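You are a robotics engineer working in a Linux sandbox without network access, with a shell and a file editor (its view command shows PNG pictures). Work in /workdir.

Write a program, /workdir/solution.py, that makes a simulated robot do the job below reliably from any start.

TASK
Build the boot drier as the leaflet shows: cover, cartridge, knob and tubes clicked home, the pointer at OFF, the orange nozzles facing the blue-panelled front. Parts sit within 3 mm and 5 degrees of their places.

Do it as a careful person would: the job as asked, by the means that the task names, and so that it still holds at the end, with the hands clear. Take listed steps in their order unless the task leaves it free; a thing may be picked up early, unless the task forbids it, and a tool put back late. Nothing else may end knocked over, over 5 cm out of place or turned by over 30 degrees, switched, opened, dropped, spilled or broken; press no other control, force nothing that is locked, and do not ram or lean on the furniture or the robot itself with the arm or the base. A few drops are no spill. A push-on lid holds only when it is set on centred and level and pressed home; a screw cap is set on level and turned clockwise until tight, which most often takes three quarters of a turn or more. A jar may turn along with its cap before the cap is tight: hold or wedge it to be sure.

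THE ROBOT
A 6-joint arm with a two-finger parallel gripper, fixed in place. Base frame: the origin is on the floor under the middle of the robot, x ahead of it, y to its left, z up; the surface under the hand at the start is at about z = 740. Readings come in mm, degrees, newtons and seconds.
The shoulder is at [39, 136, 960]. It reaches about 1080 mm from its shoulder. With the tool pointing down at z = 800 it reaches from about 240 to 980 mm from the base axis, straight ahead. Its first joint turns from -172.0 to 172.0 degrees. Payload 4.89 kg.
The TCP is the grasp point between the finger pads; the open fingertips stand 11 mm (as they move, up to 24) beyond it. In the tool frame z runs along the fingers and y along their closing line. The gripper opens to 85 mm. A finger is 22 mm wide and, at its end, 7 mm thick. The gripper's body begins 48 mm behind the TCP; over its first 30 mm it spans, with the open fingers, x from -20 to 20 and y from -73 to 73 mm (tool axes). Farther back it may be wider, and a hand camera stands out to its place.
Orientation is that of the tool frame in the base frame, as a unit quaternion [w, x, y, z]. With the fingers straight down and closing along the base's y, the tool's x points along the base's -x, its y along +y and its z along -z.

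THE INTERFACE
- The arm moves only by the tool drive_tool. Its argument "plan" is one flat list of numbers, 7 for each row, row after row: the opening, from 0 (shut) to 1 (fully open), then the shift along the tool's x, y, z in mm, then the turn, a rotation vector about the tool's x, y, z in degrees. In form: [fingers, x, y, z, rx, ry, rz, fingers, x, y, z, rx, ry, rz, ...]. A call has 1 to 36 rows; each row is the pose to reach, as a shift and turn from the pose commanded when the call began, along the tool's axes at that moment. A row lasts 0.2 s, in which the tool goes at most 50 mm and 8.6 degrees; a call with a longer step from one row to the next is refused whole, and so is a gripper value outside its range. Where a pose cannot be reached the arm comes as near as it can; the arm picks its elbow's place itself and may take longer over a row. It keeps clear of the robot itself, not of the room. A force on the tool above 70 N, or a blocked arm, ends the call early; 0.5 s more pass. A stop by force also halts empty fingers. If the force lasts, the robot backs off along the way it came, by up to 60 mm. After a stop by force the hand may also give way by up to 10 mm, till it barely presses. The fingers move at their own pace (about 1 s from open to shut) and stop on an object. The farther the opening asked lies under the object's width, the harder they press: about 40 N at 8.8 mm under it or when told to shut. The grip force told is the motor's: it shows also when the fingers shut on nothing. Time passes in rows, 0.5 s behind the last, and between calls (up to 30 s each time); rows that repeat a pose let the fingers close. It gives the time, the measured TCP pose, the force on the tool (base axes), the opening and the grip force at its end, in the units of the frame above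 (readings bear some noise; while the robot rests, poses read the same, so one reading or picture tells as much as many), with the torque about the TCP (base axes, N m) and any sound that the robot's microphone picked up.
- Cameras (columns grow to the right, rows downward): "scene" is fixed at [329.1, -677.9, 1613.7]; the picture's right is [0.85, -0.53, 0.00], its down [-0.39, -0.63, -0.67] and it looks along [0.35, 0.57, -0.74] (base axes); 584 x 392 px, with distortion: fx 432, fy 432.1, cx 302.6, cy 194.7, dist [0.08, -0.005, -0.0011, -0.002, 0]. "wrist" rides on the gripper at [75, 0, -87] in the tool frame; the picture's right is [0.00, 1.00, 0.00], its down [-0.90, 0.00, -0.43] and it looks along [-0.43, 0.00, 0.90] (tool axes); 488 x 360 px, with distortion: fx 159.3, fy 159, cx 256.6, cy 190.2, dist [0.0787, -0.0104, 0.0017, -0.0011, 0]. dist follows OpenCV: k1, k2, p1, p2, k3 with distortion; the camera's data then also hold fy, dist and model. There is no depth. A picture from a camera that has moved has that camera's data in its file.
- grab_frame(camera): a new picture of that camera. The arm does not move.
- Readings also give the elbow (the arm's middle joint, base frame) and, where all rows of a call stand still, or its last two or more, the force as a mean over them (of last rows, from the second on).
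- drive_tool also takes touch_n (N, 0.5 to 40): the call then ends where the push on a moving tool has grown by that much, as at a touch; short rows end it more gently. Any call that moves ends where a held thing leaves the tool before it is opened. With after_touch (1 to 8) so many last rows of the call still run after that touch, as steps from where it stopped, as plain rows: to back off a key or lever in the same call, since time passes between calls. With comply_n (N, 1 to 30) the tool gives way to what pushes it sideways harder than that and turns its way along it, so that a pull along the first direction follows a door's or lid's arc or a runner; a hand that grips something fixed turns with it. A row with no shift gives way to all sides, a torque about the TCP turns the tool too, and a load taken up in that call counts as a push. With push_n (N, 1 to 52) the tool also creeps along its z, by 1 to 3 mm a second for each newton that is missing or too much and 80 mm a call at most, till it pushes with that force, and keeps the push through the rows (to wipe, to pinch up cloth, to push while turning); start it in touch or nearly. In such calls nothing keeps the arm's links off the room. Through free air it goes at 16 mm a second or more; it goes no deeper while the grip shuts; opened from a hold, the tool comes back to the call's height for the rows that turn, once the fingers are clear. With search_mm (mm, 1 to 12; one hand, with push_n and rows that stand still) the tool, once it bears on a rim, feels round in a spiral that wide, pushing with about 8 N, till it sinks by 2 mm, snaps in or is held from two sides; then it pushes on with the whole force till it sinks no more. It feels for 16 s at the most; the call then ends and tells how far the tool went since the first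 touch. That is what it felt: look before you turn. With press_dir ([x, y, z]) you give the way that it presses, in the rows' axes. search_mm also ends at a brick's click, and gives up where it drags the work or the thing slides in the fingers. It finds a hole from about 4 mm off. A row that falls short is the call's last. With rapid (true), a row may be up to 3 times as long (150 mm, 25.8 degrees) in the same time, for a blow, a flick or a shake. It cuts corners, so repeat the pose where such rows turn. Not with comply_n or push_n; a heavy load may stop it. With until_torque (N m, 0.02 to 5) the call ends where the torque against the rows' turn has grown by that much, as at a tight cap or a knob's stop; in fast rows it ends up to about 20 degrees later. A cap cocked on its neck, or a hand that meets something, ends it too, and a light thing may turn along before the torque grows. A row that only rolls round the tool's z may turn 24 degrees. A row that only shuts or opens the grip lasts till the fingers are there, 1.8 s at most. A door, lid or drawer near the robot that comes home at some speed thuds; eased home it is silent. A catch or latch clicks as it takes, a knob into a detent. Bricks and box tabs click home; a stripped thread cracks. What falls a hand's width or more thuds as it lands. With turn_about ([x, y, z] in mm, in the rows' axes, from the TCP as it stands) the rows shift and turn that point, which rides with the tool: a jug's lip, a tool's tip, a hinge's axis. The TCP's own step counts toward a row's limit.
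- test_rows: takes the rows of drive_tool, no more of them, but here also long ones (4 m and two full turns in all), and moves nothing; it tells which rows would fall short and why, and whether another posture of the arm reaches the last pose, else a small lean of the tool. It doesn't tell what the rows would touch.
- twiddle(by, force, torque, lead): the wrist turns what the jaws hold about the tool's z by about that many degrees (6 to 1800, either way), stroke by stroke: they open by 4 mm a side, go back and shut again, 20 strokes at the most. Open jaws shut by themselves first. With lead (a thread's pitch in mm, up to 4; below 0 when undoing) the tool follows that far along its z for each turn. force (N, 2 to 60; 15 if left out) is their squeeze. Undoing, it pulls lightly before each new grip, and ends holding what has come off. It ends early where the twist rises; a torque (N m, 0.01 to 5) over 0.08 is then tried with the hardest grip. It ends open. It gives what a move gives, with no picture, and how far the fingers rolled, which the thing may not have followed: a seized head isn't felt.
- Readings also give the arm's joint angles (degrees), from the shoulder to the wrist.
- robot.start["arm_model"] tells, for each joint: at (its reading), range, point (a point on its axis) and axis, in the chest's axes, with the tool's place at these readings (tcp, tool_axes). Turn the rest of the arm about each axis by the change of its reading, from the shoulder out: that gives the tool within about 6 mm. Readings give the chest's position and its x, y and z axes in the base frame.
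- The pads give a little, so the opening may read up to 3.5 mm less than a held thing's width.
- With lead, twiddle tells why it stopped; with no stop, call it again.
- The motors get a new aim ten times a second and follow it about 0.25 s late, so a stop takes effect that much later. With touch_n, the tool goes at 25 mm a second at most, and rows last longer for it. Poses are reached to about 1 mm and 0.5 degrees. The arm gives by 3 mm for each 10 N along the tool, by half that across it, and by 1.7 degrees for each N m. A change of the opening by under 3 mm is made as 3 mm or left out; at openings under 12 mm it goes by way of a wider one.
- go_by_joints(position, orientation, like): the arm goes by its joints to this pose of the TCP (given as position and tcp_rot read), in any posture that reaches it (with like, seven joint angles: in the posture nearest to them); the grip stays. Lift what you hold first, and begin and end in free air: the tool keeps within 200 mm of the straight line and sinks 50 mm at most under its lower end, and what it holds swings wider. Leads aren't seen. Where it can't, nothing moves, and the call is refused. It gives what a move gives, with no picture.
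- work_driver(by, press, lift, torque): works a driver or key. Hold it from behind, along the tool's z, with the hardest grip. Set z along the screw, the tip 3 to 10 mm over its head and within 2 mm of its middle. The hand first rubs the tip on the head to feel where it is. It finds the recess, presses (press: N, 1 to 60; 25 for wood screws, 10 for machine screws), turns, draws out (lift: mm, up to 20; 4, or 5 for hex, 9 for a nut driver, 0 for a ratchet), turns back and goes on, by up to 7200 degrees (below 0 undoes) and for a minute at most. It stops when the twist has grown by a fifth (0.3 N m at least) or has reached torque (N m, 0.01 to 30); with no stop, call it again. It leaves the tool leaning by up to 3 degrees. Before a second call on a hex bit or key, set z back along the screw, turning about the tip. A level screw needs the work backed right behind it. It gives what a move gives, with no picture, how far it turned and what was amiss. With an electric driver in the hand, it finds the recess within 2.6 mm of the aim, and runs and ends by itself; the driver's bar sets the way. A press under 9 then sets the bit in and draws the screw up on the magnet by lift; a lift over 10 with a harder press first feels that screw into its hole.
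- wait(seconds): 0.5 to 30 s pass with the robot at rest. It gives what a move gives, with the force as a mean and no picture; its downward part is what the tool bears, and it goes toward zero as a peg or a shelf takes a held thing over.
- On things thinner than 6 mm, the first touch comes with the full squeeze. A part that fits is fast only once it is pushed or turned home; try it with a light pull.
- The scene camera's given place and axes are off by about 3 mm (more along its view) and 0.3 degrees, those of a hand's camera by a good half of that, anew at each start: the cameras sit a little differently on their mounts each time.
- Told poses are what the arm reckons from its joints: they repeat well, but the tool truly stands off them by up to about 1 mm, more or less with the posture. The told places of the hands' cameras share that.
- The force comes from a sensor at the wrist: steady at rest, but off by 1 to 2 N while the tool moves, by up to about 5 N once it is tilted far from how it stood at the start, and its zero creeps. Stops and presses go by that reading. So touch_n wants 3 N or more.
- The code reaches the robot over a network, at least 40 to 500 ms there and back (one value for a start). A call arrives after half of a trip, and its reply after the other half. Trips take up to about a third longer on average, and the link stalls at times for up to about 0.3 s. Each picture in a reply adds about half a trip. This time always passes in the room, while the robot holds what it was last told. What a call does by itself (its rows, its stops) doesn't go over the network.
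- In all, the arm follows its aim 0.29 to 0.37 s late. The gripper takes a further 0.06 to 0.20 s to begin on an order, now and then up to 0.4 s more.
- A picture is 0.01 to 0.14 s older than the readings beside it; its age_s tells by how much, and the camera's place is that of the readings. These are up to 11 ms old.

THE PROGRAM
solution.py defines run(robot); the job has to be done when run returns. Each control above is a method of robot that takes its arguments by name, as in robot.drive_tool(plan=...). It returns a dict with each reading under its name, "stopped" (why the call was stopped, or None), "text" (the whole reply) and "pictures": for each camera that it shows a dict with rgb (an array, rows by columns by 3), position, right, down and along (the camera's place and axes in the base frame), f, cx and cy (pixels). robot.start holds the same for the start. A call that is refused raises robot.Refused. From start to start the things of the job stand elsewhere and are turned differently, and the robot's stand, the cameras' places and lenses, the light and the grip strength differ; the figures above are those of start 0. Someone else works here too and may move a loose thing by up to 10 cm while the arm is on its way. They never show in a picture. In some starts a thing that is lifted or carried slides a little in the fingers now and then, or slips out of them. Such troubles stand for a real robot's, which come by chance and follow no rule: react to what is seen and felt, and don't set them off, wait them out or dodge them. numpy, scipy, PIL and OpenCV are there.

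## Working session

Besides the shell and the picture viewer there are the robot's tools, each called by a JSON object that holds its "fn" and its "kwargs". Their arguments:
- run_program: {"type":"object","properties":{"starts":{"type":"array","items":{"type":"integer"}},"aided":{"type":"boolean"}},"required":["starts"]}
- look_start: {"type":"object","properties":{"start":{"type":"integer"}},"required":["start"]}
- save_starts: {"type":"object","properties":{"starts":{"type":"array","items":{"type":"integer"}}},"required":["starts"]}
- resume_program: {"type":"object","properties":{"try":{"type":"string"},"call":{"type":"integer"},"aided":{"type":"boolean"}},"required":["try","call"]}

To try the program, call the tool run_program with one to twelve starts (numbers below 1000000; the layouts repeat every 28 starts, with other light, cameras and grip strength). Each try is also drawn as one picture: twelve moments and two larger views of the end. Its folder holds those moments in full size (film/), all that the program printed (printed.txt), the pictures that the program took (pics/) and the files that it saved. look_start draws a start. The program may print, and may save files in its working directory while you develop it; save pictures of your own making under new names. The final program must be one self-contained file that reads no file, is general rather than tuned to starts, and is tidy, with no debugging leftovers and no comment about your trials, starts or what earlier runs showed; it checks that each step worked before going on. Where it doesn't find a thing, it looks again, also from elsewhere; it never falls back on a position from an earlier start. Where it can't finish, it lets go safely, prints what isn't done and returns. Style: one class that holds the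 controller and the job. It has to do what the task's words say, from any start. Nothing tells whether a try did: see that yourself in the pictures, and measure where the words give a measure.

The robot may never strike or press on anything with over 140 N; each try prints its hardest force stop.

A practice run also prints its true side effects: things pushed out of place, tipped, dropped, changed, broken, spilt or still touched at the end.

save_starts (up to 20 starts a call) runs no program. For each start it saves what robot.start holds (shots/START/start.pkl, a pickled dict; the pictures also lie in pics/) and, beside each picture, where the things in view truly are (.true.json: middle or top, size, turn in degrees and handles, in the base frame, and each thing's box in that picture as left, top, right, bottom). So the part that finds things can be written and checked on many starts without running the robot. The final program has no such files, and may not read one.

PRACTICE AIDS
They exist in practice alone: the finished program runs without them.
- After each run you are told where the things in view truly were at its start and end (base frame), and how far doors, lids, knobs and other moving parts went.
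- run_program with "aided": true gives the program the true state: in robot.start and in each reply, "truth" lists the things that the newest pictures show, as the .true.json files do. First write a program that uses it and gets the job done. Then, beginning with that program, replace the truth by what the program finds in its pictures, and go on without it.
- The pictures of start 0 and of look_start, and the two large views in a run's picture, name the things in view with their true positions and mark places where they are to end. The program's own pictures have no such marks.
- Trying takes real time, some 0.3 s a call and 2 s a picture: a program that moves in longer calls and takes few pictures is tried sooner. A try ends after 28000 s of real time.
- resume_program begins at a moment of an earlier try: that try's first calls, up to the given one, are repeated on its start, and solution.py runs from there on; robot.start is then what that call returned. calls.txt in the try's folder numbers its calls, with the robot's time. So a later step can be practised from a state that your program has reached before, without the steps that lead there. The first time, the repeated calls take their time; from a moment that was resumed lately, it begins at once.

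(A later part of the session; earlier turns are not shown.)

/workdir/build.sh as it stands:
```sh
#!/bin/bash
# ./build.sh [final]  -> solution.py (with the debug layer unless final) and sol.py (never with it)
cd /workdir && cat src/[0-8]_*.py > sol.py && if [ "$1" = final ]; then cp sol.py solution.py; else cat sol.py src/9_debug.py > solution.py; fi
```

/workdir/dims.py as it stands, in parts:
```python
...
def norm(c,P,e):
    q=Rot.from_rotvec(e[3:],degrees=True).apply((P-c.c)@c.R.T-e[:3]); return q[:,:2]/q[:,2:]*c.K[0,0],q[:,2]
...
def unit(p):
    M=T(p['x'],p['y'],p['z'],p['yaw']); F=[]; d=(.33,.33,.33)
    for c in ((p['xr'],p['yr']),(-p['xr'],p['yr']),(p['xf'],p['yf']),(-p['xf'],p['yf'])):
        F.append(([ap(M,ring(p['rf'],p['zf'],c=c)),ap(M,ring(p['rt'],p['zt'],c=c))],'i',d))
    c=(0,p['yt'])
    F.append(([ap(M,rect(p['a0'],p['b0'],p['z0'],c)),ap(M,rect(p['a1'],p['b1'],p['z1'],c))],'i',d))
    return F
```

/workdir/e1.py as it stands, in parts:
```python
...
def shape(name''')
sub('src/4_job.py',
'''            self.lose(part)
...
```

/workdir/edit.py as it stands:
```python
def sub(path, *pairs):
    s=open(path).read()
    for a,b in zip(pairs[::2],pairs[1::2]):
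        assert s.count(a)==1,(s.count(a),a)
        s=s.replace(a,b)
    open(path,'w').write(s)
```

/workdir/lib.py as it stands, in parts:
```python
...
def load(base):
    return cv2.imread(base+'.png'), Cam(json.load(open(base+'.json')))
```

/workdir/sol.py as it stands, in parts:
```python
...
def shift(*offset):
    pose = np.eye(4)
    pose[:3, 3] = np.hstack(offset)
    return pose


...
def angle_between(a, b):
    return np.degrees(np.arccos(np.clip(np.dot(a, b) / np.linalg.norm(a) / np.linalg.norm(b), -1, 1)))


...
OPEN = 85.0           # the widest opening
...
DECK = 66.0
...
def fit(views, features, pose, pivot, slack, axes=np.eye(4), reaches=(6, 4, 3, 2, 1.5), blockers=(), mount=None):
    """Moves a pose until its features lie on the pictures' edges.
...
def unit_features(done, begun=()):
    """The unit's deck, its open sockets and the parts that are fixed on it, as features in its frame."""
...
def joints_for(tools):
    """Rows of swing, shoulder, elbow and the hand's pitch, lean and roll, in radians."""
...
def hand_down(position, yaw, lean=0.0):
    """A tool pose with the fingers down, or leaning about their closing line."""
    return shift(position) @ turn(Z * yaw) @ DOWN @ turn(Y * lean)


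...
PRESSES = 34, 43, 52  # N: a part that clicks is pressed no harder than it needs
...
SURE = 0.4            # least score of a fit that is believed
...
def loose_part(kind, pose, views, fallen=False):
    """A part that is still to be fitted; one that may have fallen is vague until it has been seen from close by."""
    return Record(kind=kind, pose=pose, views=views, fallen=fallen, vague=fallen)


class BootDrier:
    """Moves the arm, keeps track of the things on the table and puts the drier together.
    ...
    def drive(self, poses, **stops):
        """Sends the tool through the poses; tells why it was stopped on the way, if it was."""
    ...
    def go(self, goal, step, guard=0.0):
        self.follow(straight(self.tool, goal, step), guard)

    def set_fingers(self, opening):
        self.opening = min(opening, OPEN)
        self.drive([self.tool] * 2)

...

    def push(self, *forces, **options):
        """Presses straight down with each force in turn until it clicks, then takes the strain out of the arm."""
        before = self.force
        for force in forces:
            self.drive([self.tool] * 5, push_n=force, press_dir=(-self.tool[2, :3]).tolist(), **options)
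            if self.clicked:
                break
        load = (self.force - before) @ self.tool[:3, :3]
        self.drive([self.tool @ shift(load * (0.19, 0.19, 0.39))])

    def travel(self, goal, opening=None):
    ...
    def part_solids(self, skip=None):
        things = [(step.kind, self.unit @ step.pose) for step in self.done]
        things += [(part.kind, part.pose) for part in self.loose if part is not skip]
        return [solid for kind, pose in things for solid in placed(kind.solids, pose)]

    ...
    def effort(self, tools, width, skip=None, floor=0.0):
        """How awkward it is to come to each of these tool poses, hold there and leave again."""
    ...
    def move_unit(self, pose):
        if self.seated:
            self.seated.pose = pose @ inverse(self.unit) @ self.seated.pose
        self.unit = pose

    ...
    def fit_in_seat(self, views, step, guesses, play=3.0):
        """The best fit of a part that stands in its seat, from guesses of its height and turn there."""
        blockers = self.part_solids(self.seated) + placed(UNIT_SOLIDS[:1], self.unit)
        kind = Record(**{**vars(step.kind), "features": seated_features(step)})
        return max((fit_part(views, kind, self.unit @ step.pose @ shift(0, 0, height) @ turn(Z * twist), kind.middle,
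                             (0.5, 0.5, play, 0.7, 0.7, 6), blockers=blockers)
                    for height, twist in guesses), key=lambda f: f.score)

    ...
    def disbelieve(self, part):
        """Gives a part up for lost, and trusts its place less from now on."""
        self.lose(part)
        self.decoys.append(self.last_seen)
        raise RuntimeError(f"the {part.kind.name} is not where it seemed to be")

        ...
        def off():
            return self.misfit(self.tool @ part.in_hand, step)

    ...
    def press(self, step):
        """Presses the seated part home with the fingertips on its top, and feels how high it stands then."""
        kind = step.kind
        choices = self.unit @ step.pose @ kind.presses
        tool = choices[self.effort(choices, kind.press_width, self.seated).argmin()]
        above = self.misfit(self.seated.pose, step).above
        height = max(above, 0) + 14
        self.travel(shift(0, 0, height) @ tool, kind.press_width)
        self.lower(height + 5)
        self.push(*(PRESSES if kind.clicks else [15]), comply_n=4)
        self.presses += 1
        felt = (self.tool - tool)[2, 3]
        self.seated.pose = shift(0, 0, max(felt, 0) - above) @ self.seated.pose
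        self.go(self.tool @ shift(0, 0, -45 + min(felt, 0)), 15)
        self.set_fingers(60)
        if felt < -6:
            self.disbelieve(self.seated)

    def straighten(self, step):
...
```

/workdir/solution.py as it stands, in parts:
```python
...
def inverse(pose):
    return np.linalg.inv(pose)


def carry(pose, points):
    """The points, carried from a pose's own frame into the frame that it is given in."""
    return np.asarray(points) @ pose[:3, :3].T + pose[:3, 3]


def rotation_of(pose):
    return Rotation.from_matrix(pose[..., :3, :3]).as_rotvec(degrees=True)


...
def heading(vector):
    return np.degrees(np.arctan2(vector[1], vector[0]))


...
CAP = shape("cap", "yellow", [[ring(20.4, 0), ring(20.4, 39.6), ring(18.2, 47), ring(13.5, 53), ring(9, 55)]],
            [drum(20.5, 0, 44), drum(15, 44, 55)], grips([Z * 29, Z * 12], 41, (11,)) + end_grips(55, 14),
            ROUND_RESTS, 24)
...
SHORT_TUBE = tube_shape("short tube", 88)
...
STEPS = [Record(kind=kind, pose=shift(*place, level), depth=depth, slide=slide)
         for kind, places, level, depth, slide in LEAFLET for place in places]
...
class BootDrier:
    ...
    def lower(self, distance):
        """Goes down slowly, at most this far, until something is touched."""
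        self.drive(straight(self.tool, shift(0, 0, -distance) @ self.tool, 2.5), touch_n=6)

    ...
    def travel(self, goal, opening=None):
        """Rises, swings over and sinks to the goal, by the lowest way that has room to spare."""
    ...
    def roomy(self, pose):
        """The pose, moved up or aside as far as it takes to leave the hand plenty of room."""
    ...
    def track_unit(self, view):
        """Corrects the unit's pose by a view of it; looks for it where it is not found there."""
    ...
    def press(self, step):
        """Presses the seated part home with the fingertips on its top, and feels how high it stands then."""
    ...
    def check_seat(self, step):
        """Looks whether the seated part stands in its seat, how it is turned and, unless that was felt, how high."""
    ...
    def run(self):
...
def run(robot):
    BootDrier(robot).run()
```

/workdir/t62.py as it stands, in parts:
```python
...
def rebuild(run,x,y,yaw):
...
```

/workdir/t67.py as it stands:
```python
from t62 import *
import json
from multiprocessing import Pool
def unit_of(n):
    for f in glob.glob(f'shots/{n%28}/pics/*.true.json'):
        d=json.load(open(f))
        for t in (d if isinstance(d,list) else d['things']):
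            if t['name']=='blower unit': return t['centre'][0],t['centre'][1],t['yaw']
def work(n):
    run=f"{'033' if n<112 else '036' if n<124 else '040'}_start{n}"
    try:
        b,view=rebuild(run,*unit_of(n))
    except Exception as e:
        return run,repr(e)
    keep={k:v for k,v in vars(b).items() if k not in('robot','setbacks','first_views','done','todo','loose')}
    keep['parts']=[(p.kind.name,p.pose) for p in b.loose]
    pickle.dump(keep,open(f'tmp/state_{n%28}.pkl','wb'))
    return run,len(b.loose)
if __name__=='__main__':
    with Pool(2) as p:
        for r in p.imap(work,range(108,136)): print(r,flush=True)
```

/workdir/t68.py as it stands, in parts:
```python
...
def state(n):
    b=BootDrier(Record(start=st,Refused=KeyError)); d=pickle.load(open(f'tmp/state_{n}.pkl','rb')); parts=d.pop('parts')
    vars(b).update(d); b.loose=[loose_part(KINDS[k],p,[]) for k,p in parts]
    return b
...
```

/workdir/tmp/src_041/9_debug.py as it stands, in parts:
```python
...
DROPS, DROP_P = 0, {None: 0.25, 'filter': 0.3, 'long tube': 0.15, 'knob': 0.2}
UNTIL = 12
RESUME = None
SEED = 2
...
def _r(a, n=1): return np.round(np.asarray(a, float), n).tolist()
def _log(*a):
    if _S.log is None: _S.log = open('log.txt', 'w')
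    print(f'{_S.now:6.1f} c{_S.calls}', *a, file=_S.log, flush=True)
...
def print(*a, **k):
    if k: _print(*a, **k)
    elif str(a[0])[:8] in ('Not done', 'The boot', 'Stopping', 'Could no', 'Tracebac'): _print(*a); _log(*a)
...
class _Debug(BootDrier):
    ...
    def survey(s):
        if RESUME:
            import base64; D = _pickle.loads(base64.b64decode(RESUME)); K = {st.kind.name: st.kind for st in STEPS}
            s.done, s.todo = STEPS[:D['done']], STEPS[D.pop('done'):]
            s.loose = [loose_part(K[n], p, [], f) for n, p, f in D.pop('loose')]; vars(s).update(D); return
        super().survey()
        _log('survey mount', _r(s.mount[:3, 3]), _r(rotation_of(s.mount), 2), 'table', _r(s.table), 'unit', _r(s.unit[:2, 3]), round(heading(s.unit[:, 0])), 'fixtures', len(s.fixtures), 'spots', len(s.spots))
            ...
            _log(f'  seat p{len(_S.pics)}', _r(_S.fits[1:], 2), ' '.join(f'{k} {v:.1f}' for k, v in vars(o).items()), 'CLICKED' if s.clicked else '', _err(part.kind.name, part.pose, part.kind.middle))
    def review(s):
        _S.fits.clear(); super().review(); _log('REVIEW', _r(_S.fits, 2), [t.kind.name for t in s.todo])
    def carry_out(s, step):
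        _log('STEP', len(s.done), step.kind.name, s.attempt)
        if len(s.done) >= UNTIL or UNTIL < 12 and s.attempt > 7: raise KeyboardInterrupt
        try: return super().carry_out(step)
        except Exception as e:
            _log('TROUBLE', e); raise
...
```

```bash
cd /workdir && cat > mk154.py <<'EOF'
# debug solution.py that takes up 041_start154 at the call before the first short tube is fetched
import subprocess,sys,os; subprocess.run('./build.sh')
from t67 import *
import base64
if not os.path.exists('tmp/s154.pkl'):
    b,view=rebuild('041_start154',*unit_of(154))
    b.done,b.todo=STEPS[:8],STEPS[8:]; b.loose=[p for p in b.loose if p.kind in (SHORT_TUBE,CAP)]
    b.track_unit(view(45)); print(b.unit[:3,3],heading(b.unit[:,0]))
    pickle.dump(dict(white=view(45).white,mount=b.mount,table=b.table,unit=b.unit,done=8,fixtures=b.fixtures,clutter=b.clutter,boards=b.boards,spots=b.spots,loose=[(p.kind.name,p.pose,False) for p in b.loose],bearing=heading(b.unit[:3,3])),open('tmp/s154.pkl','wb'))
s=open('solution.py').read().replace('RESUME = None','RESUME = '+repr(base64.b64encode(open('tmp/s154.pkl','rb').read())))
if len(sys.argv)>1: s=s.replace('UNTIL = 12','UNTIL = '+sys.argv[1]).replace('s.attempt > 7','s.attempt > 2')
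open('solution.py','w').write(s)
EOF
python3 mk154.py 9
```

```text
[ 454.13111165 -277.3691204   740.23470928] -16.29295154321914
```

{"fn": "resume_program", "kwargs": {"try": "runs/041_start154", "call": 224, "aided": true}}

```text
start 154: the program ran to its end; ended at 679 s after 28 calls; force stops 0; side effects: none; picture: runs/042_start154/film.png
truly, at the start (base frame, mm): blower unit middle [453.0, -277.0, 783.0], turned -17.0 degrees; orange boot nozzle middle [563.0, 21.0, 788.0], turned -91.0 degrees; orange boot nozzle middle [564.0, -595.0, 788.0], turned -92.0 degrees; yellow glove cap middle [691.0, -168.0, 767.0], turned 166.0 degrees; yellow glove cap middle [801.0, -549.0, 767.0], turned 44.0 degrees; air filter middle [627.0, -688.0, 751.0], turned 147.0 degrees; long tube middle [656.0, 20.0, 822.0], turned -91.0 degrees; long tube middle [656.0, -598.0, 822.0], turned -92.0 degrees; short tube middle [655.0, -54.0, 792.0], turned -91.0 degrees; short tube middle [659.0, -524.0, 792.0], turned -92.0 degrees; blue filter cover middle [453.0, 4.0, 762.0], turned -42.0 degrees; green scent cartridge middle [504.0, -519.0, 771.0], turned -92.0 degrees; timer knob middle [434.0, -516.0, 758.0], turned -92.0 degrees; blue side brush middle [550.0, 209.0, 773.0], turned -90.0 degrees; blue side brush middle [550.0, 121.0, 773.0], turned -90.0 degrees; side brush board middle [550.0, 165.0, 755.0], turned -90.0 degrees
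truly, at the end (base frame, mm): blower unit middle [453.0, -277.0, 783.0], turned -17.0 degrees; orange boot nozzle middle [362.0, -214.0, 976.0], turned -17.0 degrees; orange boot nozzle middle [563.0, -274.0, 976.0], turned -16.0 degrees; yellow glove cap middle [691.0, -168.0, 767.0], turned 166.0 degrees; yellow glove cap middle [801.0, -549.0, 767.0], turned 44.0 degrees; air filter middle [466.0, -234.0, 817.0], turned 164.0 degrees; long tube middle [367.0, -198.0, 880.0], turned -129.0 degrees; long tube middle [568.0, -258.0, 880.0], turned -77.0 degrees; short tube middle [655.0, -54.0, 792.0], turned -91.0 degrees; short tube middle [331.0, -294.0, 850.0], turned -112.0 degrees; blue filter cover middle [466.0, -234.0, 820.0], turned -17.0 degrees; green scent cartridge middle [406.0, -310.0, 829.0], turned -104.0 degrees; timer knob middle [475.0, -331.0, 816.0], turned -15.0 degrees; filter board middle [543.0, -557.0, 752.0], turned -92.0 degrees; cover board middle [540.0, -16.0, 752.0], turned -91.0 degrees
```

```bash
cd /workdir && cut -c1-190 runs/042_start154/log.txt; cat > t78.py <<'EOF'
from t67 import *
st=pickle.load(open('shots/0/start.pkl','rb')); b=BootDrier(Record(start=st,Refused=KeyError))
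D=pickle.load(open('tmp/s154.pkl','rb')); D.pop('loose'); D.pop('done'); vars(b).update(D); b.done,b.todo=STEPS[:8],STEPS[8:]
step=STEPS[8]; b.seated=loose_part(SHORT_TUBE,b.unit@step.pose,[]); b.loose=[b.seated]
b.tool=b.unit@step.pose@hand_down((0,0,150),0)
C=b.unit@step.pose@SHORT_TUBE.presses; E=b.effort(C,22,b.seated)
for i in np.argsort(E)[:8]: print(round(E[i],1),round(angle_between(C[i][:3,2],-Z)),np.degrees(joints_for(C[i])[0]).round())
for lean in (0,10,20,30):
    m=[abs(angle_between(c[:3,2],-Z)-lean)<1 for c in C]; print(lean,E[m].min().round(1))
EOF
python3 t78.py
```

```text
 606.9 c0 STEP 8 short tube 0
 606.9 c0 plan short tube tcp [-2.1, -3.7, 70.8] w38 lean 20 effort 3 joints [-57.0, 53.0, 61.0, 7.0, 19.0, 111.0] direct 1.7s
 623.1 c4   inspect p1 short tube [0.8, 0.62, 0.79, 0.59, 0.4, 0.53, 0.78] moved [0.1, -0.3, -0.0] err [1.0, 0.4, 0.6] yaw 81.5 tilt 0.0/0
 631.7 c7   closed 37.6
 645.8 c12   held p2 [0.77, 0.77, 0.77, 0.77] w 37.3 change [-1.0, -0.7, 0.5] [0.1, 0.0, -1.0] err [1.0, -0.3, 0.8] yaw 78.7 tilt 0.7/1
 645.8 c12   unit p2 [0.59] moved [-0.3, -0.6, 0.5] -0.22 err [0.8, -1.0, 0.7] yaw 0.5 tilt 0.0/0
 652.1 c14   lower aside 0.2 above 26.1 tilt 0.5 twist 0.0 lean 20 -> aside 0.3 above 1.8 tilt 0.5 twist 0.0 lean 20 [0.5, 0.2, 2.7]
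 655.8 c16   push (28,) ['comply_n'] aside 0.4 above 1.7 tilt 0.3 twist 0.0 lean 20 [3.9, -1.1, 2.2] w 37.3
 660.1 c19   unit p3 [0.77] moved [-0.7, -0.6, 0.1] 0.05 err [0.1, -1.6, 0.9] yaw 0.5 tilt 0.0/0
 660.1 c19   seat p3 [0.73] aside 0.2 above 1.7 tilt 0.3 twist 0.0  err [0.4, -1.5, 1.5] yaw 95.8 tilt 0.3/0
 670.3 c23   lower z 936.3 -> z 921.2 [1.1, 0.5, 3.3]
 672.7 c24    heard snap
 674.1 c25   push (34, 43, 52) ['comply_n'] z 919.9 [3.5, 0.5, 7.2] w 22.0
 678.5 c28   unit p4 [0.8] moved [0.4, -0.1, 0.1] 0.03 err [0.5, -1.7, 0.9] yaw 0.6 tilt 0.0/0
 678.5 c28   seat p4 [0.77] aside 0.3 above 0.0 tilt 0.7 twist 0.0 CLICKED err [1.0, -0.4, 0.9] yaw 95.8 tilt 0.7/0
 678.5 c28 STEP 9 short tube 0
 678.5 c28 END 9
3.1 20 [-78.  -5. 129.  11.  17. 123.]
3.1 20 [-76.  -2. 125.  14.  14. 136.]
3.2 20 [-74.  -0. 122.  17.  11. 149.]
3.6 20 [-79.  -8. 132.   6.  19. 109.]
3.9 20 [-71.   2. 120.  19.   7. 161.]
4.8 30 [-80.   2. 122.  23.  19. 143.]
4.8 30 [-83.  -2. 127.  19.  24. 131.]
4.9 30 [-85.  -7. 133.  13.  27. 117.]
0 9.7
10 5.2
20 3.1
30 4.8
```

```bash
cd /workdir && cat > t79.py <<'EOF'
from t67 import *
b,view=rebuild('041_start154',*unit_of(154))
b.done,b.todo=STEPS[:8],STEPS[8:]; b.loose=[]; step=STEPS[8]
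for i in (45,48,52,56,60,61,65,69,73,74,78,79,83):
    v=view(i,60 if i in(61,74,79) else OPEN); b.seated=loose_part(SHORT_TUBE,b.unit@step.pose,[]); b.loose=[b.seated]
    f=fit([v],unit_features(b.done,b.todo[:1]),b.unit,Z*DECK,(2,2,.4,.03,.03,.7),b.unit,blockers=b.part_solids())
    if f.score>SURE: b.move_unit(f.pose)
    r=[b.fit_in_seat([v],step,[(h,0)],0.1).score for h in (0,2,4,8)]
    print(i,b.unit[:3,3].round(1),round(heading(b.unit[:,0]),1),round(f.score,2),np.round(r,2))
EOF
python3 t79.py
```

```text
45 [ 454.2 -277.3  740.1] -16.3 0.64 [0.04 0.04 0.05 0.03]
48 [ 453.8 -278.3  740.7] -16.4 0.59 [0.74 0.77 0.72 0.38]
52 [ 454.3 -278.1  740.4] -16.4 0.76 [0.94 0.94 0.94 0.94]
56 [ 454.3 -277.8  740.5] -16.5 0.76 [0.94 0.94 0.94 0.93]
60 [ 453.8 -277.4  740.5] -16.6 0.76 [0.91 0.91 0.9  0.9 ]
61 [ 453.3 -278.1  740.7] -16.5 0.79 [0.77 0.75 0.69 0.29]
65 [ 453.7 -277.5  740.6] -16.6 0.75 [0.91 0.9  0.91 0.91]
69 [ 453.4 -277.4  741.2] -16.7 0.73 [0.76 0.76 0.72 0.21]
73 [ 453.8 -277.4  740.6] -16.6 0.76 [0.89 0.89 0.89 0.89]
74 [ 453.2 -278.6  740.6] -16.5 0.79 [0.76 0.74 0.69 0.27]
78 [ 453.7 -277.9  740.5] -16.6 0.77 [0.94 0.94 0.94 0.93]
79 [ 453.3 -278.3  740.7] -16.5 0.78 [0.77 0.77 0.7  0.28]
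83 [ 453.8 -277.7  740.6] -16.6 0.77 [0.96 0.96 0.96 0.96]
```

```bash
cd /workdir && python3 - <<'EOF'
from edit import sub
sub('src/4_job.py','''    def push(self, *forces, **options):
        """Presses straight down with each force in turn until it clicks, then takes the strain out of the arm."""
        before = self.force
        for force in forces:
            self.drive([self.tool] * 5, push_n=force, press_dir=(-self.tool[2, :3]).tolist(), **options)
            if self.clicked:
                break
        load = (self.force - before) @ self.tool[:3, :3]
        self.drive([self.tool @ shift(load * (0.19, 0.19, 0.39))])
''','''    def push(self, *forces, lowest=0.0, **options):
        """Presses down with each force in turn until it clicks or sinks too low; then takes the strain off the arm."""
        before = self.force
        for force in forces:
            self.drive([self.tool] * 5, push_n=force, press_dir=(-self.tool[2, :3]).tolist(), **options)
            eased = self.tool @ shift((self.force - before) @ self.tool[:3, :3] * (0.19, 0.19, 0.39))
            if self.clicked or eased[2, 3] < lowest:
                break
        self.drive([eased])
''')
sub('src/4_job.py','''        """Presses the seated part home with the fingertips on its top, and feels how high it stands then."""
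        kind = step.kind
        choices = self.unit @ step.pose @ kind.presses
        tool = choices[self.effort(choices, kind.press_width, self.seated).argmin()]
''','''        """Presses the seated part home with the fingertips on its top, and feels how high it stands then.

        Leaning fingers can slide off. Such a press tells nothing of the height, and the next is made another way.
        """
        kind = step.kind
        choices = self.unit @ step.pose @ kind.presses
        slants = np.linalg.norm(choices[:, :2, 2], axis=1)
        tool = choices[np.argmin(self.effort(choices, kind.press_width, self.seated) + 40 * slants)]
''')
sub('src/4_job.py','''        self.push(*(PRESSES if kind.clicks else [15]), comply_n=4)
        self.presses += 1
        felt = (self.tool - tool)[2, 3]
        self.seated.pose = shift(0, 0, max(felt, 0) - above) @ self.seated.pose
        self.go(self.tool @ shift(0, 0, -45 + min(felt, 0)), 15)
        self.set_fingers(60)
        if felt < -6:
            self.disbelieve(self.seated)
''','''        touch = (self.tool - tool)[2, 3]
        self.push(*(PRESSES if kind.clicks else [15]), lowest=tool[2, 3] - 6, comply_n=4)
        felt = (self.tool - tool)[2, 3]
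        slid = not -6 < felt < touch + 4
        self.presses += 0.5 if slid else 1
        self.mishaps += [tool] * slid
        self.seated.pose = shift(0, 0, max(touch if slid else felt, 0) - above) @ self.seated.pose
        self.go(self.tool @ shift(0, 0, -45 + min(felt, 0)), 15)
        self.set_fingers(60)
        if slid and touch < -3.5 and not self.clicked:
            self.disbelieve(self.seated)
''')
EOF
python3 mk154.py 9; awk 'length > 120' sol.py
python3 - <<'EOF'
s=open('solution.py').read()
# scratch: the tube already stands in its seat; force leaning presses first
s=s.replace("vars(s).update(D); return","vars(s).update(D); s.loose = [p for p in s.loose if p.pose[1, 3] > -400 or p.kind is CAP] + [loose_part(SHORT_TUBE, s.unit @ STEPS[8].pose, [])]; return")
s=s.replace("+ 40 * slants)","+ 0 * slants)")
open('solution.py','w').write(s)
EOF
```

```text
(no output)
```

{"fn": "resume_program", "kwargs": {"try": "runs/041_start154", "call": 271, "aided": true}}

```text
start 154: the program ran to its end; ended at 855 s after 56 calls; force stops 0; side effects: none; picture: runs/043_start154/film.png
truly, at the start (base frame, mm): blower unit middle [453.0, -277.0, 783.0], turned -17.0 degrees; orange boot nozzle middle [563.0, 21.0, 788.0], turned -91.0 degrees; orange boot nozzle middle [564.0, -595.0, 788.0], turned -92.0 degrees; yellow glove cap middle [691.0, -168.0, 767.0], turned 166.0 degrees; yellow glove cap middle [801.0, -549.0, 767.0], turned 44.0 degrees; air filter middle [627.0, -688.0, 751.0], turned 147.0 degrees; long tube middle [656.0, 20.0, 822.0], turned -91.0 degrees; long tube middle [656.0, -598.0, 822.0], turned -92.0 degrees; short tube middle [655.0, -54.0, 792.0], turned -91.0 degrees; short tube middle [659.0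, -524.0, 792.0], turned -92.0 degrees; blue filter cover middle [453.0, 4.0, 762.0], turned -42.0 degrees; green scent cartridge middle [504.0, -519.0, 771.0], turned -92.0 degrees; timer knob middle [434.0, -516.0, 758.0], turned -92.0 degrees; blue side brush middle [550.0, 209.0, 773.0], turned -90.0 degrees; blue side brush middle [550.0, 121.0, 773.0], turned -90.0 degrees; side brush board middle [550.0, 165.0, 755.0], turned -90.0 degrees
truly, at the end (base frame, mm): blower unit middle [453.0, -277.0, 783.0], turned -17.0 degrees; orange boot nozzle middle [362.0, -214.0, 976.0], turned -17.0 degrees; orange boot nozzle middle [563.0, -274.0, 976.0], turned -16.0 degrees; yellow glove cap middle [691.0, -168.0, 767.0], turned 166.0 degrees; yellow glove cap middle [801.0, -549.0, 767.0], turned 44.0 degrees; air filter middle [465.0, -234.0, 817.0], turned 164.0 degrees; long tube middle [367.0, -198.0, 880.0], turned -129.0 degrees; long tube middle [568.0, -258.0, 880.0], turned -77.0 degrees; short tube middle [655.0, -54.0, 792.0], turned -91.0 degrees; short tube middle [331.0, -294.0, 850.0], turned -131.0 degrees; blue filter cover middle [466.0, -234.0, 820.0], turned -17.0 degrees; green scent cartridge middle [406.0, -310.0, 829.0], turned -104.0 degrees; timer knob middle [474.0, -331.0, 816.0], turned -15.0 degrees; filter board middle [543.0, -557.0, 752.0], turned -92.0 degrees; cover board middle [540.0, -16.0, 752.0], turned -91.0 degrees
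```

```bash
cd /workdir && cut -c1-170 $(ls -d runs/*_start154 | tail -1)/log.txt
```

```text
 726.5 c0 STEP 8 short tube 0
 730.5 c3   unit p1 [0.77] moved [0.1, -0.3, 0.1] -0.12 err [1.2, -0.7, 0.4] yaw 0.6 tilt 0.0/0
 730.5 c3   seat p1 [0.97] aside 0.2 above 0.0 tilt 0.1 twist 0.0  err [1.5, 0.0, 0.4] yaw 97.9 tilt 0.2/0
 745.6 c7   lower z 934.5 -> z 920.1 [0.7, -0.2, 3.3]
 754.4 c11    stopped stopped in row 2: the held thing left the tool; the commanded pose is now the measured one
 757.8 c13   push (34, 43, 52) ['lowest', 'comply_n'] z 932.2 [0.4, 0.3, 1.8] w 22.3
 761.9 c16   unit p2 [0.78] moved [-0.5, -1.0, 0.2] 0.09 err [0.7, -1.7, 0.6] yaw 0.7 tilt 0.0/0
 761.9 c16   seat p2 [0.74] aside 0.4 above 0.0 tilt 0.8 twist 0.0  err [1.1, -0.5, 0.6] yaw 100.5 tilt 0.9/0
 770.7 c19   lower z 934.7 -> z 920.2 [1.1, 0.5, 3.2]
 779.1 c22    stopped stopped in row 6: the held thing left the tool; the commanded pose is now the measured one
 785.7 c25   push (34, 43, 52) ['lowest', 'comply_n'] z 911.9 [-0.1, -1.1, 5.7] w 21.6
 787.2 c26    stopped stopped in row 3: the held thing left the tool; the commanded pose is now the measured one
 793.2 c30   unit p3 [0.72] moved [0.8, 0.4, -0.2] -0.05 err [1.5, -1.3, 0.4] yaw 0.6 tilt 0.0/0
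 793.2 c30   seat p3 [0.71] aside 0.2 above 0.0 tilt 0.6 twist 0.0  err [1.7, -0.3, 0.4] yaw 106.9 tilt 0.7/0
 811.5 c35   lower z 935.0 -> z 919.9 [1.3, 0.8, 3.8]
 818.4 c38    stopped stopped in row 4: the held thing left the tool; the commanded pose is now the measured one
 824.0 c41   push (34, 43, 52) ['lowest', 'comply_n'] z 911.3 [3.6, 2.4, 4.2] w 22.9
 828.3 c44   unit p4 [0.74] moved [-0.5, -0.6, 0.1] -0.12 err [0.9, -1.9, 0.4] yaw 0.5 tilt 0.0/0
 828.3 c44   seat p4 [0.89] aside 0.1 above 0.0 tilt 0.2 twist 0.0  err [1.2, -0.7, 0.4] yaw 109.0 tilt 0.3/0
 836.5 c47   lower z 934.3 -> z 920.0 [0.6, 0.8, 3.6]
 846.7 c51    stopped stopped in row 2: the held thing left the tool; the commanded pose is now the measured one
 850.0 c53   push (34, 43, 52) ['lowest', 'comply_n'] z 928.9 [0.6, 0.4, 1.9] w 22.9
 854.2 c56   unit p5 [0.77] moved [-0.2, 0.3, 0.2] 0.02 err [0.7, -1.5, 0.6] yaw 0.5 tilt 0.1/0
 854.2 c56   seat p5 [0.94] aside 0.2 above 0.0 tilt 0.3 twist 0.0  err [1.3, -0.6, 0.6] yaw 114.8 tilt 0.3/0
 854.2 c56 STEP 9 short tube 0
 854.2 c56 END 9
```

```bash
cd /workdir
cat > mk154b.py <<'EOF'
import subprocess,sys; subprocess.run(['python3','mk154.py','9'])
s=open('solution.py').read()
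s=s.replace("vars(s).update(D); return","vars(s).update(D); s.loose = [p for p in s.loose if p.pose[1, 3] > -400 or p.kind is CAP] + [loose_part(SHORT_TUBE, s.unit @ STEPS[8].pose, [])]; s.experiment(); return")
s=s.replace("    def review(s):\n","""    def experiment(s):
        step = STEPS[8]; s.seated = s.loose[-1]; kind = step.kind
        top = carry(s.unit @ step.pose, Z * kind.height)
        s.travel(s.roomy(hand_down(top + Z * 60, heading(top))), OPEN); s.check_seat(step)
        for lean, opts in %s:
            C = s.unit @ step.pose @ kind.presses; E = s.effort(C, 22, s.seated) + 100 * (np.abs(np.degrees(np.arccos(-C[:, 2, 2].clip(-1, 1))) - lean) > 1)
            tool = C[E.argmin()]; _log('EXP', lean, opts, round(E.min(), 1))
            s.travel(shift(0, 0, 14) @ tool, 22); s.lower(19); before = s.force
            for f in PRESSES:
                s.drive([s.tool] * 5, push_n=f, press_dir=(-s.tool[2, :3]).tolist(), **opts)
                eased = s.tool @ shift((s.force - before) @ s.tool[:3, :3] * (0.19, 0.19, 0.39))
                _log('   f', f, _r(s.force), 'off', _r((eased - tool)[:3, 3]), 'rot', _r(rotation_of(inverse(tool) @ s.tool)), 'w', s.width)
                if abs(eased[2, 3] - tool[2, 3]) > 6: break
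            s.drive([eased]); s.go(s.tool @ shift(0, 0, -50), 15); s.set_fingers(60); s.check_seat(step)
        raise KeyboardInterrupt
    def review(s):
""" % sys.argv[1])
open('solution.py','w').write(s)
EOF
python3 mk154b.py "((0, dict(comply_n=4)), (0, {}), (10, dict(comply_n=4)), (10, {}), (20, {}), (30, {}), (20, dict(comply_n=15)), (20, dict(comply_n=4)))"
```

```text
(no output)
```

{"fn": "resume_program", "kwargs": {"try": "runs/041_start154", "call": 271}}

```text
start 154: the program ran to its end; ended at 927 s after 89 calls; force stops 0; side effects: none; picture: runs/044_start154/film.png
truly, at the start (base frame, mm): blower unit middle [453.0, -277.0, 783.0], turned -17.0 degrees; orange boot nozzle middle [563.0, 21.0, 788.0], turned -91.0 degrees; orange boot nozzle middle [564.0, -595.0, 788.0], turned -92.0 degrees; yellow glove cap middle [691.0, -168.0, 767.0], turned 166.0 degrees; yellow glove cap middle [801.0, -549.0, 767.0], turned 44.0 degrees; air filter middle [627.0, -688.0, 751.0], turned 147.0 degrees; long tube middle [656.0, 20.0, 822.0], turned -91.0 degrees; long tube middle [656.0, -598.0, 822.0], turned -92.0 degrees; short tube middle [655.0, -54.0, 792.0], turned -91.0 degrees; short tube middle [659.0, -524.0, 792.0], turned -92.0 degrees; blue filter cover middle [453.0, 4.0, 762.0], turned -42.0 degrees; green scent cartridge middle [504.0, -519.0, 771.0], turned -92.0 degrees; timer knob middle [434.0, -516.0, 758.0], turned -92.0 degrees; blue side brush middle [550.0, 209.0, 773.0], turned -90.0 degrees; blue side brush middle [550.0, 121.0, 773.0], turned -90.0 degrees; side brush board middle [550.0, 165.0, 755.0], turned -90.0 degrees
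truly, at the end (base frame, mm): blower unit middle [452.0, -275.0, 783.0], turned -17.0 degrees; orange boot nozzle middle [362.0, -212.0, 976.0], turned -18.0 degrees; orange boot nozzle middle [562.0, -274.0, 976.0], turned -17.0 degrees; yellow glove cap middle [691.0, -168.0, 767.0], turned 166.0 degrees; yellow glove cap middle [801.0, -549.0, 767.0], turned 44.0 degrees; air filter middle [465.0, -233.0, 817.0], turned 163.0 degrees; long tube middle [367.0, -195.0, 880.0], turned -130.0 degrees; long tube middle [567.0, -258.0, 880.0], turned -78.0 degrees; short tube middle [655.0, -54.0, 792.0], turned -91.0 degrees; short tube middle [330.0, -290.0, 850.0], turned -114.0 degrees; blue filter cover middle [465.0, -233.0, 820.0], turned -17.0 degrees; green scent cartridge middle [404.0, -308.0, 829.0], turned -105.0 degrees; timer knob middle [472.0, -330.0, 816.0], turned -16.0 degrees; filter board middle [543.0, -557.0, 752.0], turned -92.0 degrees; cover board middle [540.0, -16.0, 752.0], turned -91.0 degrees
```

```bash
cd /workdir && grep -v " seat \| unit \|lower" $(ls -d runs/*_start154 | tail -1)/log.txt | cut -c8-130
```

```text
c2 EXP 0 {'comply_n': 4} 9.6
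c8    heard snap
c8    f 34 [0.4, 3.6, 31.8] off [0.8, -1.0, 10.2] rot [1.0, -0.1, 0.1] w 22.9
c12 EXP 0 {} 9.3
c17    f 34 [-0.9, 0.8, 32.1] off [0.5, -1.4, 9.8] rot [-0.5, 0.2, -0.0] w 20.9
c18    stopped stopped in row 2: the held thing left the tool; the commanded pose is now the measured one
c20    stopped stopped in row 1: the held thing left the tool; the commanded pose is now the measured one
c25 EXP 10 {'comply_n': 4} 5.7
c31    f 34 [2.9, -0.4, 32.0] off [0.9, -3.8, 5.6] rot [0.4, -0.1, -0.2] w 21.2
c32    f 43 [1.2, -2.4, 42.7] off [0.6, -5.3, 9.3] rot [-0.9, -0.3, -0.1] w 21.6
c34    stopped stopped in row 3: the held thing left the tool; the commanded pose is now the measured one
c38 EXP 10 {} 5.0
c43    f 34 [1.7, 1.1, 29.0] off [-0.0, -3.1, 5.6] rot [0.2, -0.3, 0.0] w 23.2
c44    f 43 [2.1, 0.9, 43.2] off [-0.1, -3.9, 11.2] rot [0.2, -0.4, -0.1] w 21.6
c46    stopped stopped in row 3: the held thing left the tool; the commanded pose is now the measured one
c50 EXP 20 {} 2.9
c55    f 34 [4.4, -7.0, 22.0] off [1.1, -6.1, -1.1] rot [-0.1, -0.0, -0.1] w 22.3
c56    f 43 [-2.0, -7.4, 28.9] off [-2.3, -7.9, -9.6] rot [0.6, 0.1, -0.2] w 25.9
c58    stopped stopped in row 4: the held thing left the tool; the commanded pose is now the measured one
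c62 EXP 30 {} 4.5
c66    f 34 [4.0, 5.5, 32.5] off [0.5, -1.8, 7.1] rot [0.4, -0.4, -0.2] w 22.9
c70 EXP 20 {'comply_n': 15} 2.9
c74    f 34 [5.9, -1.3, 32.0] off [1.9, -5.1, 3.5] rot [0.1, -0.7, -0.1] w 20.9
c75    f 43 [4.9, -0.6, 41.7] off [1.3, -5.5, 6.8] rot [0.0, -0.8, -0.0] w 21.2
c77    stopped stopped in row 3: the held thing left the tool; the commanded pose is now the measured one
c81 EXP 20 {'comply_n': 4} 2.8
c85    f 34 [8.4, 0.1, 29.1] off [3.5, -3.6, 6.3] rot [1.1, -0.3, -0.4] w 21.2
c89 END 8
```

```bash
cd /workdir && cat > t80.py <<'EOF'
from t68 import *
def work(n):
    b=state(n); loose=list(b.loose); out=[]
    for k,step in enumerate(STEPS):
        part=min([p for p in loose if p.kind is step.kind],key=lambda part: np.linalg.norm((part.pose - b.unit @ step.pose)[:3, 3]))
        loose=[p for p in loose if p is not part]
        if not step.kind.clicks: continue
        b.done,b.todo=STEPS[:k],STEPS[k:]; b.seated=loose_part(step.kind,b.unit@step.pose,[]); b.loose=loose+[b.seated]
        C=b.unit@step.pose@step.kind.presses; b.tool=C[0]
        best=None
        for c in C[::7]:
            j=joints_for(c)[0]
            if best is None or abs(j[5])<best[0]: best=(abs(j[5]),c)
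        b.tool=best[1]
        E=b.effort(C,step.kind.press_width,b.seated); L=np.degrees(np.arccos(-C[:,2,2].clip(-1,1))).round()
        e=[E[L==l].min() for l in (0,10,20,30)]
        if e[0]>6: out.append(f'{step.kind.name}{k} '+'/'.join('%.0f'%x for x in e))
    return n,out
if __name__=='__main__':
    with Pool(2) as p:
        for n,r in p.imap(work,range(28)):
            if r: print(n,r,flush=True)
EOF
OMP_NUM_THREADS=1 timeout 570 python3 t80.py; grep -l "END 12" runs/*/log.txt | wc -l; for f in $(grep -l "END 12" runs/0[23]*/log.txt); do awk -v f=$f '/STEP/{ if ($4!=n && kind ~ /cover|cartridge|knob|long|short/ && !c) print f, n, kind; if ($4!=n) c=0; n=$4; kind=$5 } /CLICKED/{c=1}' $f; done | head -20
```

```text
0 ['short tube8 9/5/3/5', 'short tube9 11/5/3/5']
1 ['short tube8 10/5/3/4', 'short tube9 10/5/3/5']
2 ['short tube8 10/5/3/5', 'short tube9 10/5/3/5']
3 ['short tube8 11/5/3/4', 'short tube9 10/5/3/5']
4 ['short tube8 9/5/3/5', 'short tube9 11/5/3/5']
5 ['short tube8 9/5/3/5', 'short tube9 11/5/3/5']
6 ['short tube8 9/5/3/5', 'short tube9 11/5/3/5']
7 ['short tube8 9/5/3/5', 'short tube9 10/5/3/5']
8 ['short tube8 10/5/3/5', 'short tube9 9/7/3/5']
9 ['short tube8 10/5/3/5', 'short tube9 11/5/3/5']
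10 ['short tube8 10/5/3/5', 'short tube9 9/7/3/5']
11 ['short tube8 9/7/3/5', 'short tube9 9/5/3/5']
12 ['short tube8 10/5/3/4', 'short tube9 10/5/3/5']
13 ['short tube8 11/5/3/5', 'short tube9 9/5/3/5']
14 ['short tube8 10/5/3/5', 'short tube9 9/7/3/5']
15 ['short tube8 10/5/3/5', 'short tube9 10/5/3/5']
16 ['short tube8 9/5/3/5', 'short tube9 9/7/3/5']
17 ['short tube8 11/5/3/5', 'short tube9 10/5/3/5']
18 ['short tube8 11/5/3/5', 'short tube9 10/5/3/5']
19 ['short tube8 10/5/3/5', 'short tube9 10/5/3/5']
20 ['short tube8 10/5/3/4', 'short tube9 10/5/3/5']
21 ['short tube8 10/5/3/5', 'short tube9 10/5/3/5']
22 ['short tube8 10/5/3/5', 'short tube9 10/5/3/5']
23 ['short tube8 11/5/3/5', 'short tube9 9/5/3/5']
24 ['short tube8 11/5/3/5', 'short tube9 10/5/3/5']
25 ['short tube8 9/5/3/5', 'short tube9 10/5/3/5']
26 ['short tube8 9/5/3/5', 'short tube9 9/7/3/5']
27 ['short tube8 10/5/3/5', 'short tube9 9/7/3/5']
72
```

```bash
cd /workdir; cat build.sh; wc -l src/*.py; grep -n "def " src/3_arm.py src/4_job.py
```

```text
#!/bin/bash
# ./build.sh [final]  -> solution.py (with the debug layer unless final) and sol.py (never with it)
cd /workdir && cat src/[0-8]_*.py > sol.py && if [ "$1" = final ]; then cp sol.py solution.py; else cat sol.py src/9_debug.py > solution.py; fi
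   279 src/1_shapes.py
   594 src/2_vision.py
    86 src/3_arm.py
   837 src/4_job.py
   132 src/9_debug.py
  1928 total
src/3_arm.py:11:def joints_for(tools):
src/3_arm.py:25:def joint_margin(joints):
src/3_arm.py:32:def arm_points(joints):
src/3_arm.py:38:    def link(angle):
src/3_arm.py:50:def tools_at(joints):
src/3_arm.py:59:def straight(start, goal, step):
src/3_arm.py:66:def swinging(start, goal):
src/3_arm.py:76:def raised(pose, level, way):
src/3_arm.py:84:def hand_down(position, yaw, lean=0.0):
src/4_job.py:14:def loose_part(kind, pose, views, fallen=False):
src/4_job.py:26:    def __init__(self, robot):
src/4_job.py:57:    def take(self, reply):
src/4_job.py:65:    def drive(self, poses, **stops):
src/4_job.py:84:    def follow(self, poses, guard=0.0):
src/4_job.py:97:    def go(self, goal, step, guard=0.0):
src/4_job.py:100:    def set_fingers(self, opening):
src/4_job.py:104:    def lower(self, distance):
src/4_job.py:108:    def push(self, *forces, lowest=0.0, **options):
src/4_job.py:118:    def travel(self, goal, opening=None):
src/4_job.py:144:    def floors(self):
src/4_job.py:148:    def part_solids(self, skip=None):
src/4_job.py:153:    def all_solids(self, skip=None):
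src/4_job.py:157:    def gaps(self, points, skip=None):
src/4_job.py:168:    def crowding(self, tools, opening, skip=None, loaded=False, spare=0.0, floor=0.0):
src/4_job.py:188:    def effort(self, tools, width, skip=None, floor=0.0):
src/4_job.py:204:    def grip_efforts(self, part, pose):
src/4_job.py:215:    def stopovers(self, part, near):
src/4_job.py:235:    def hemmed_in(self):
src/4_job.py:246:    def choose_grip(self, part, step):
src/4_job.py:267:    def look(self):
src/4_job.py:271:    def roomy(self, pose):
src/4_job.py:281:    def look_from(self, poses):
src/4_job.py:289:    def sweep(self, bearing):
src/4_job.py:295:    def look_round(self, centre, height=250, stations=((-50, -110, 20), (20, 0, 0), (-50, 110, -20))):
src/4_job.py:301:    def calibrate(self, views, pose):
src/4_job.py:310:    def survey(self):
src/4_job.py:332:    def missing(self, kind):
src/4_job.py:336:    def take_stock(self, views, centre, radius, fallen):
src/4_job.py:354:    def map_table(self, views):
src/4_job.py:376:    def track_unit(self, view):
src/4_job.py:389:    def find_unit_again(self, views):
src/4_job.py:395:    def move_unit(self, pose):
src/4_job.py:400:    def track_held(self, view):
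src/4_job.py:410:        def trial(doubt, sag=0, side=0, swing=0, play=0.25):
src/4_job.py:423:    def inspect(self, part, view):
src/4_job.py:431:    def study(self, part):
src/4_job.py:440:    def confirm(self, part, seen, views, least):
src/4_job.py:451:    def fit_in_seat(self, views, step, guesses, play=3.0):
src/4_job.py:459:    def search_seat(self, views, step):
src/4_job.py:464:    def forget(self, part):
src/4_job.py:468:    def lose(self, part):
src/4_job.py:473:    def disbelieve(self, part):
src/4_job.py:479:    def doubts(self, place):
src/4_job.py:483:    def recover(self, views, step, centre, radius):
src/4_job.py:490:    def find_in_seat(self, views, step):
src/4_job.py:497:    def trace_filter(self, step, centre):
src/4_job.py:508:    def find(self, step):
src/4_job.py:533:    def misfit(self, pose, step):
src/4_job.py:541:    def stands_in(self, part, step):
src/4_job.py:546:    def standoff(part, tool):
src/4_job.py:550:    def drag_clear(self, part):
src/4_job.py:580:    def grasp(self, part, step):
src/4_job.py:618:    def lift(self, part, step):
src/4_job.py:622:    def placing(self, step):
src/4_job.py:628:    def give_up_target(self):
src/4_job.py:635:    def deliver(self):
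src/4_job.py:646:        def tool_for(height):
src/4_job.py:649:        def off():
src/4_job.py:675:    def plug_in(self, part, step, off):
src/4_job.py:689:    def let_go(self, seated):
src/4_job.py:698:    def press(self, step):
src/4_job.py:723:    def straighten(self, step):
src/4_job.py:733:    def check_seat(self, step):
src/4_job.py:748:    def carry_out(self, step):
src/4_job.py:777:    def work_through(self):
src/4_job.py:792:    def review(self):
src/4_job.py:807:    def retire(self):
src/4_job.py:819:    def run(self):
src/4_job.py:836:def run(robot):
```

```bash
cd /workdir; diff -r tmp/src_041 src
```

```text
diff -r tmp/src_041/4_job.py src/4_job.py
108,109c108,109
<     def push(self, *forces, **options):
<         """Presses straight down with each force in turn until it clicks, then takes the strain out of the arm."""
---
>     def push(self, *forces, lowest=0.0, **options):
>         """Presses down with each force in turn until it clicks or sinks too low; then takes the strain off the arm."""
113c113,114
<             if self.clicked:
---
>             eased = self.tool @ shift((self.force - before) @ self.tool[:3, :3] * (0.19, 0.19, 0.39))
>             if self.clicked or eased[2, 3] < lowest:
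115,116c116
<         load = (self.force - before) @ self.tool[:3, :3]
<         self.drive([self.tool @ shift(load * (0.19, 0.19, 0.39))])
---
>         self.drive([eased])
699c699,702
<         """Presses the seated part home with the fingertips on its top, and feels how high it stands then."""
---
>         """Presses the seated part home with the fingertips on its top, and feels how high it stands then.
> 
>         Leaning fingers can slide off. Such a press tells nothing of the height, and the next is made another way.
>         """
702c705,706
<         tool = choices[self.effort(choices, kind.press_width, self.seated).argmin()]
---
>         slants = np.linalg.norm(choices[:, :2, 2], axis=1)
>         tool = choices[np.argmin(self.effort(choices, kind.press_width, self.seated) + 40 * slants)]
707,708c711,712
<         self.push(*(PRESSES if kind.clicks else [15]), comply_n=4)
<         self.presses += 1
---
>         touch = (self.tool - tool)[2, 3]
>         self.push(*(PRESSES if kind.clicks else [15]), lowest=tool[2, 3] - 6, comply_n=4)
710c714,717
<         self.seated.pose = shift(0, 0, max(felt, 0) - above) @ self.seated.pose
---
>         slid = not -6 < felt < touch + 4
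>         self.presses += 0.5 if slid else 1
>         self.mishaps += [tool] * slid
>         self.seated.pose = shift(0, 0, max(touch if slid else felt, 0) - above) @ self.seated.pose
713c720
<         if felt < -6:
---
>         if slid and touch < -3.5 and not self.clicked:
```

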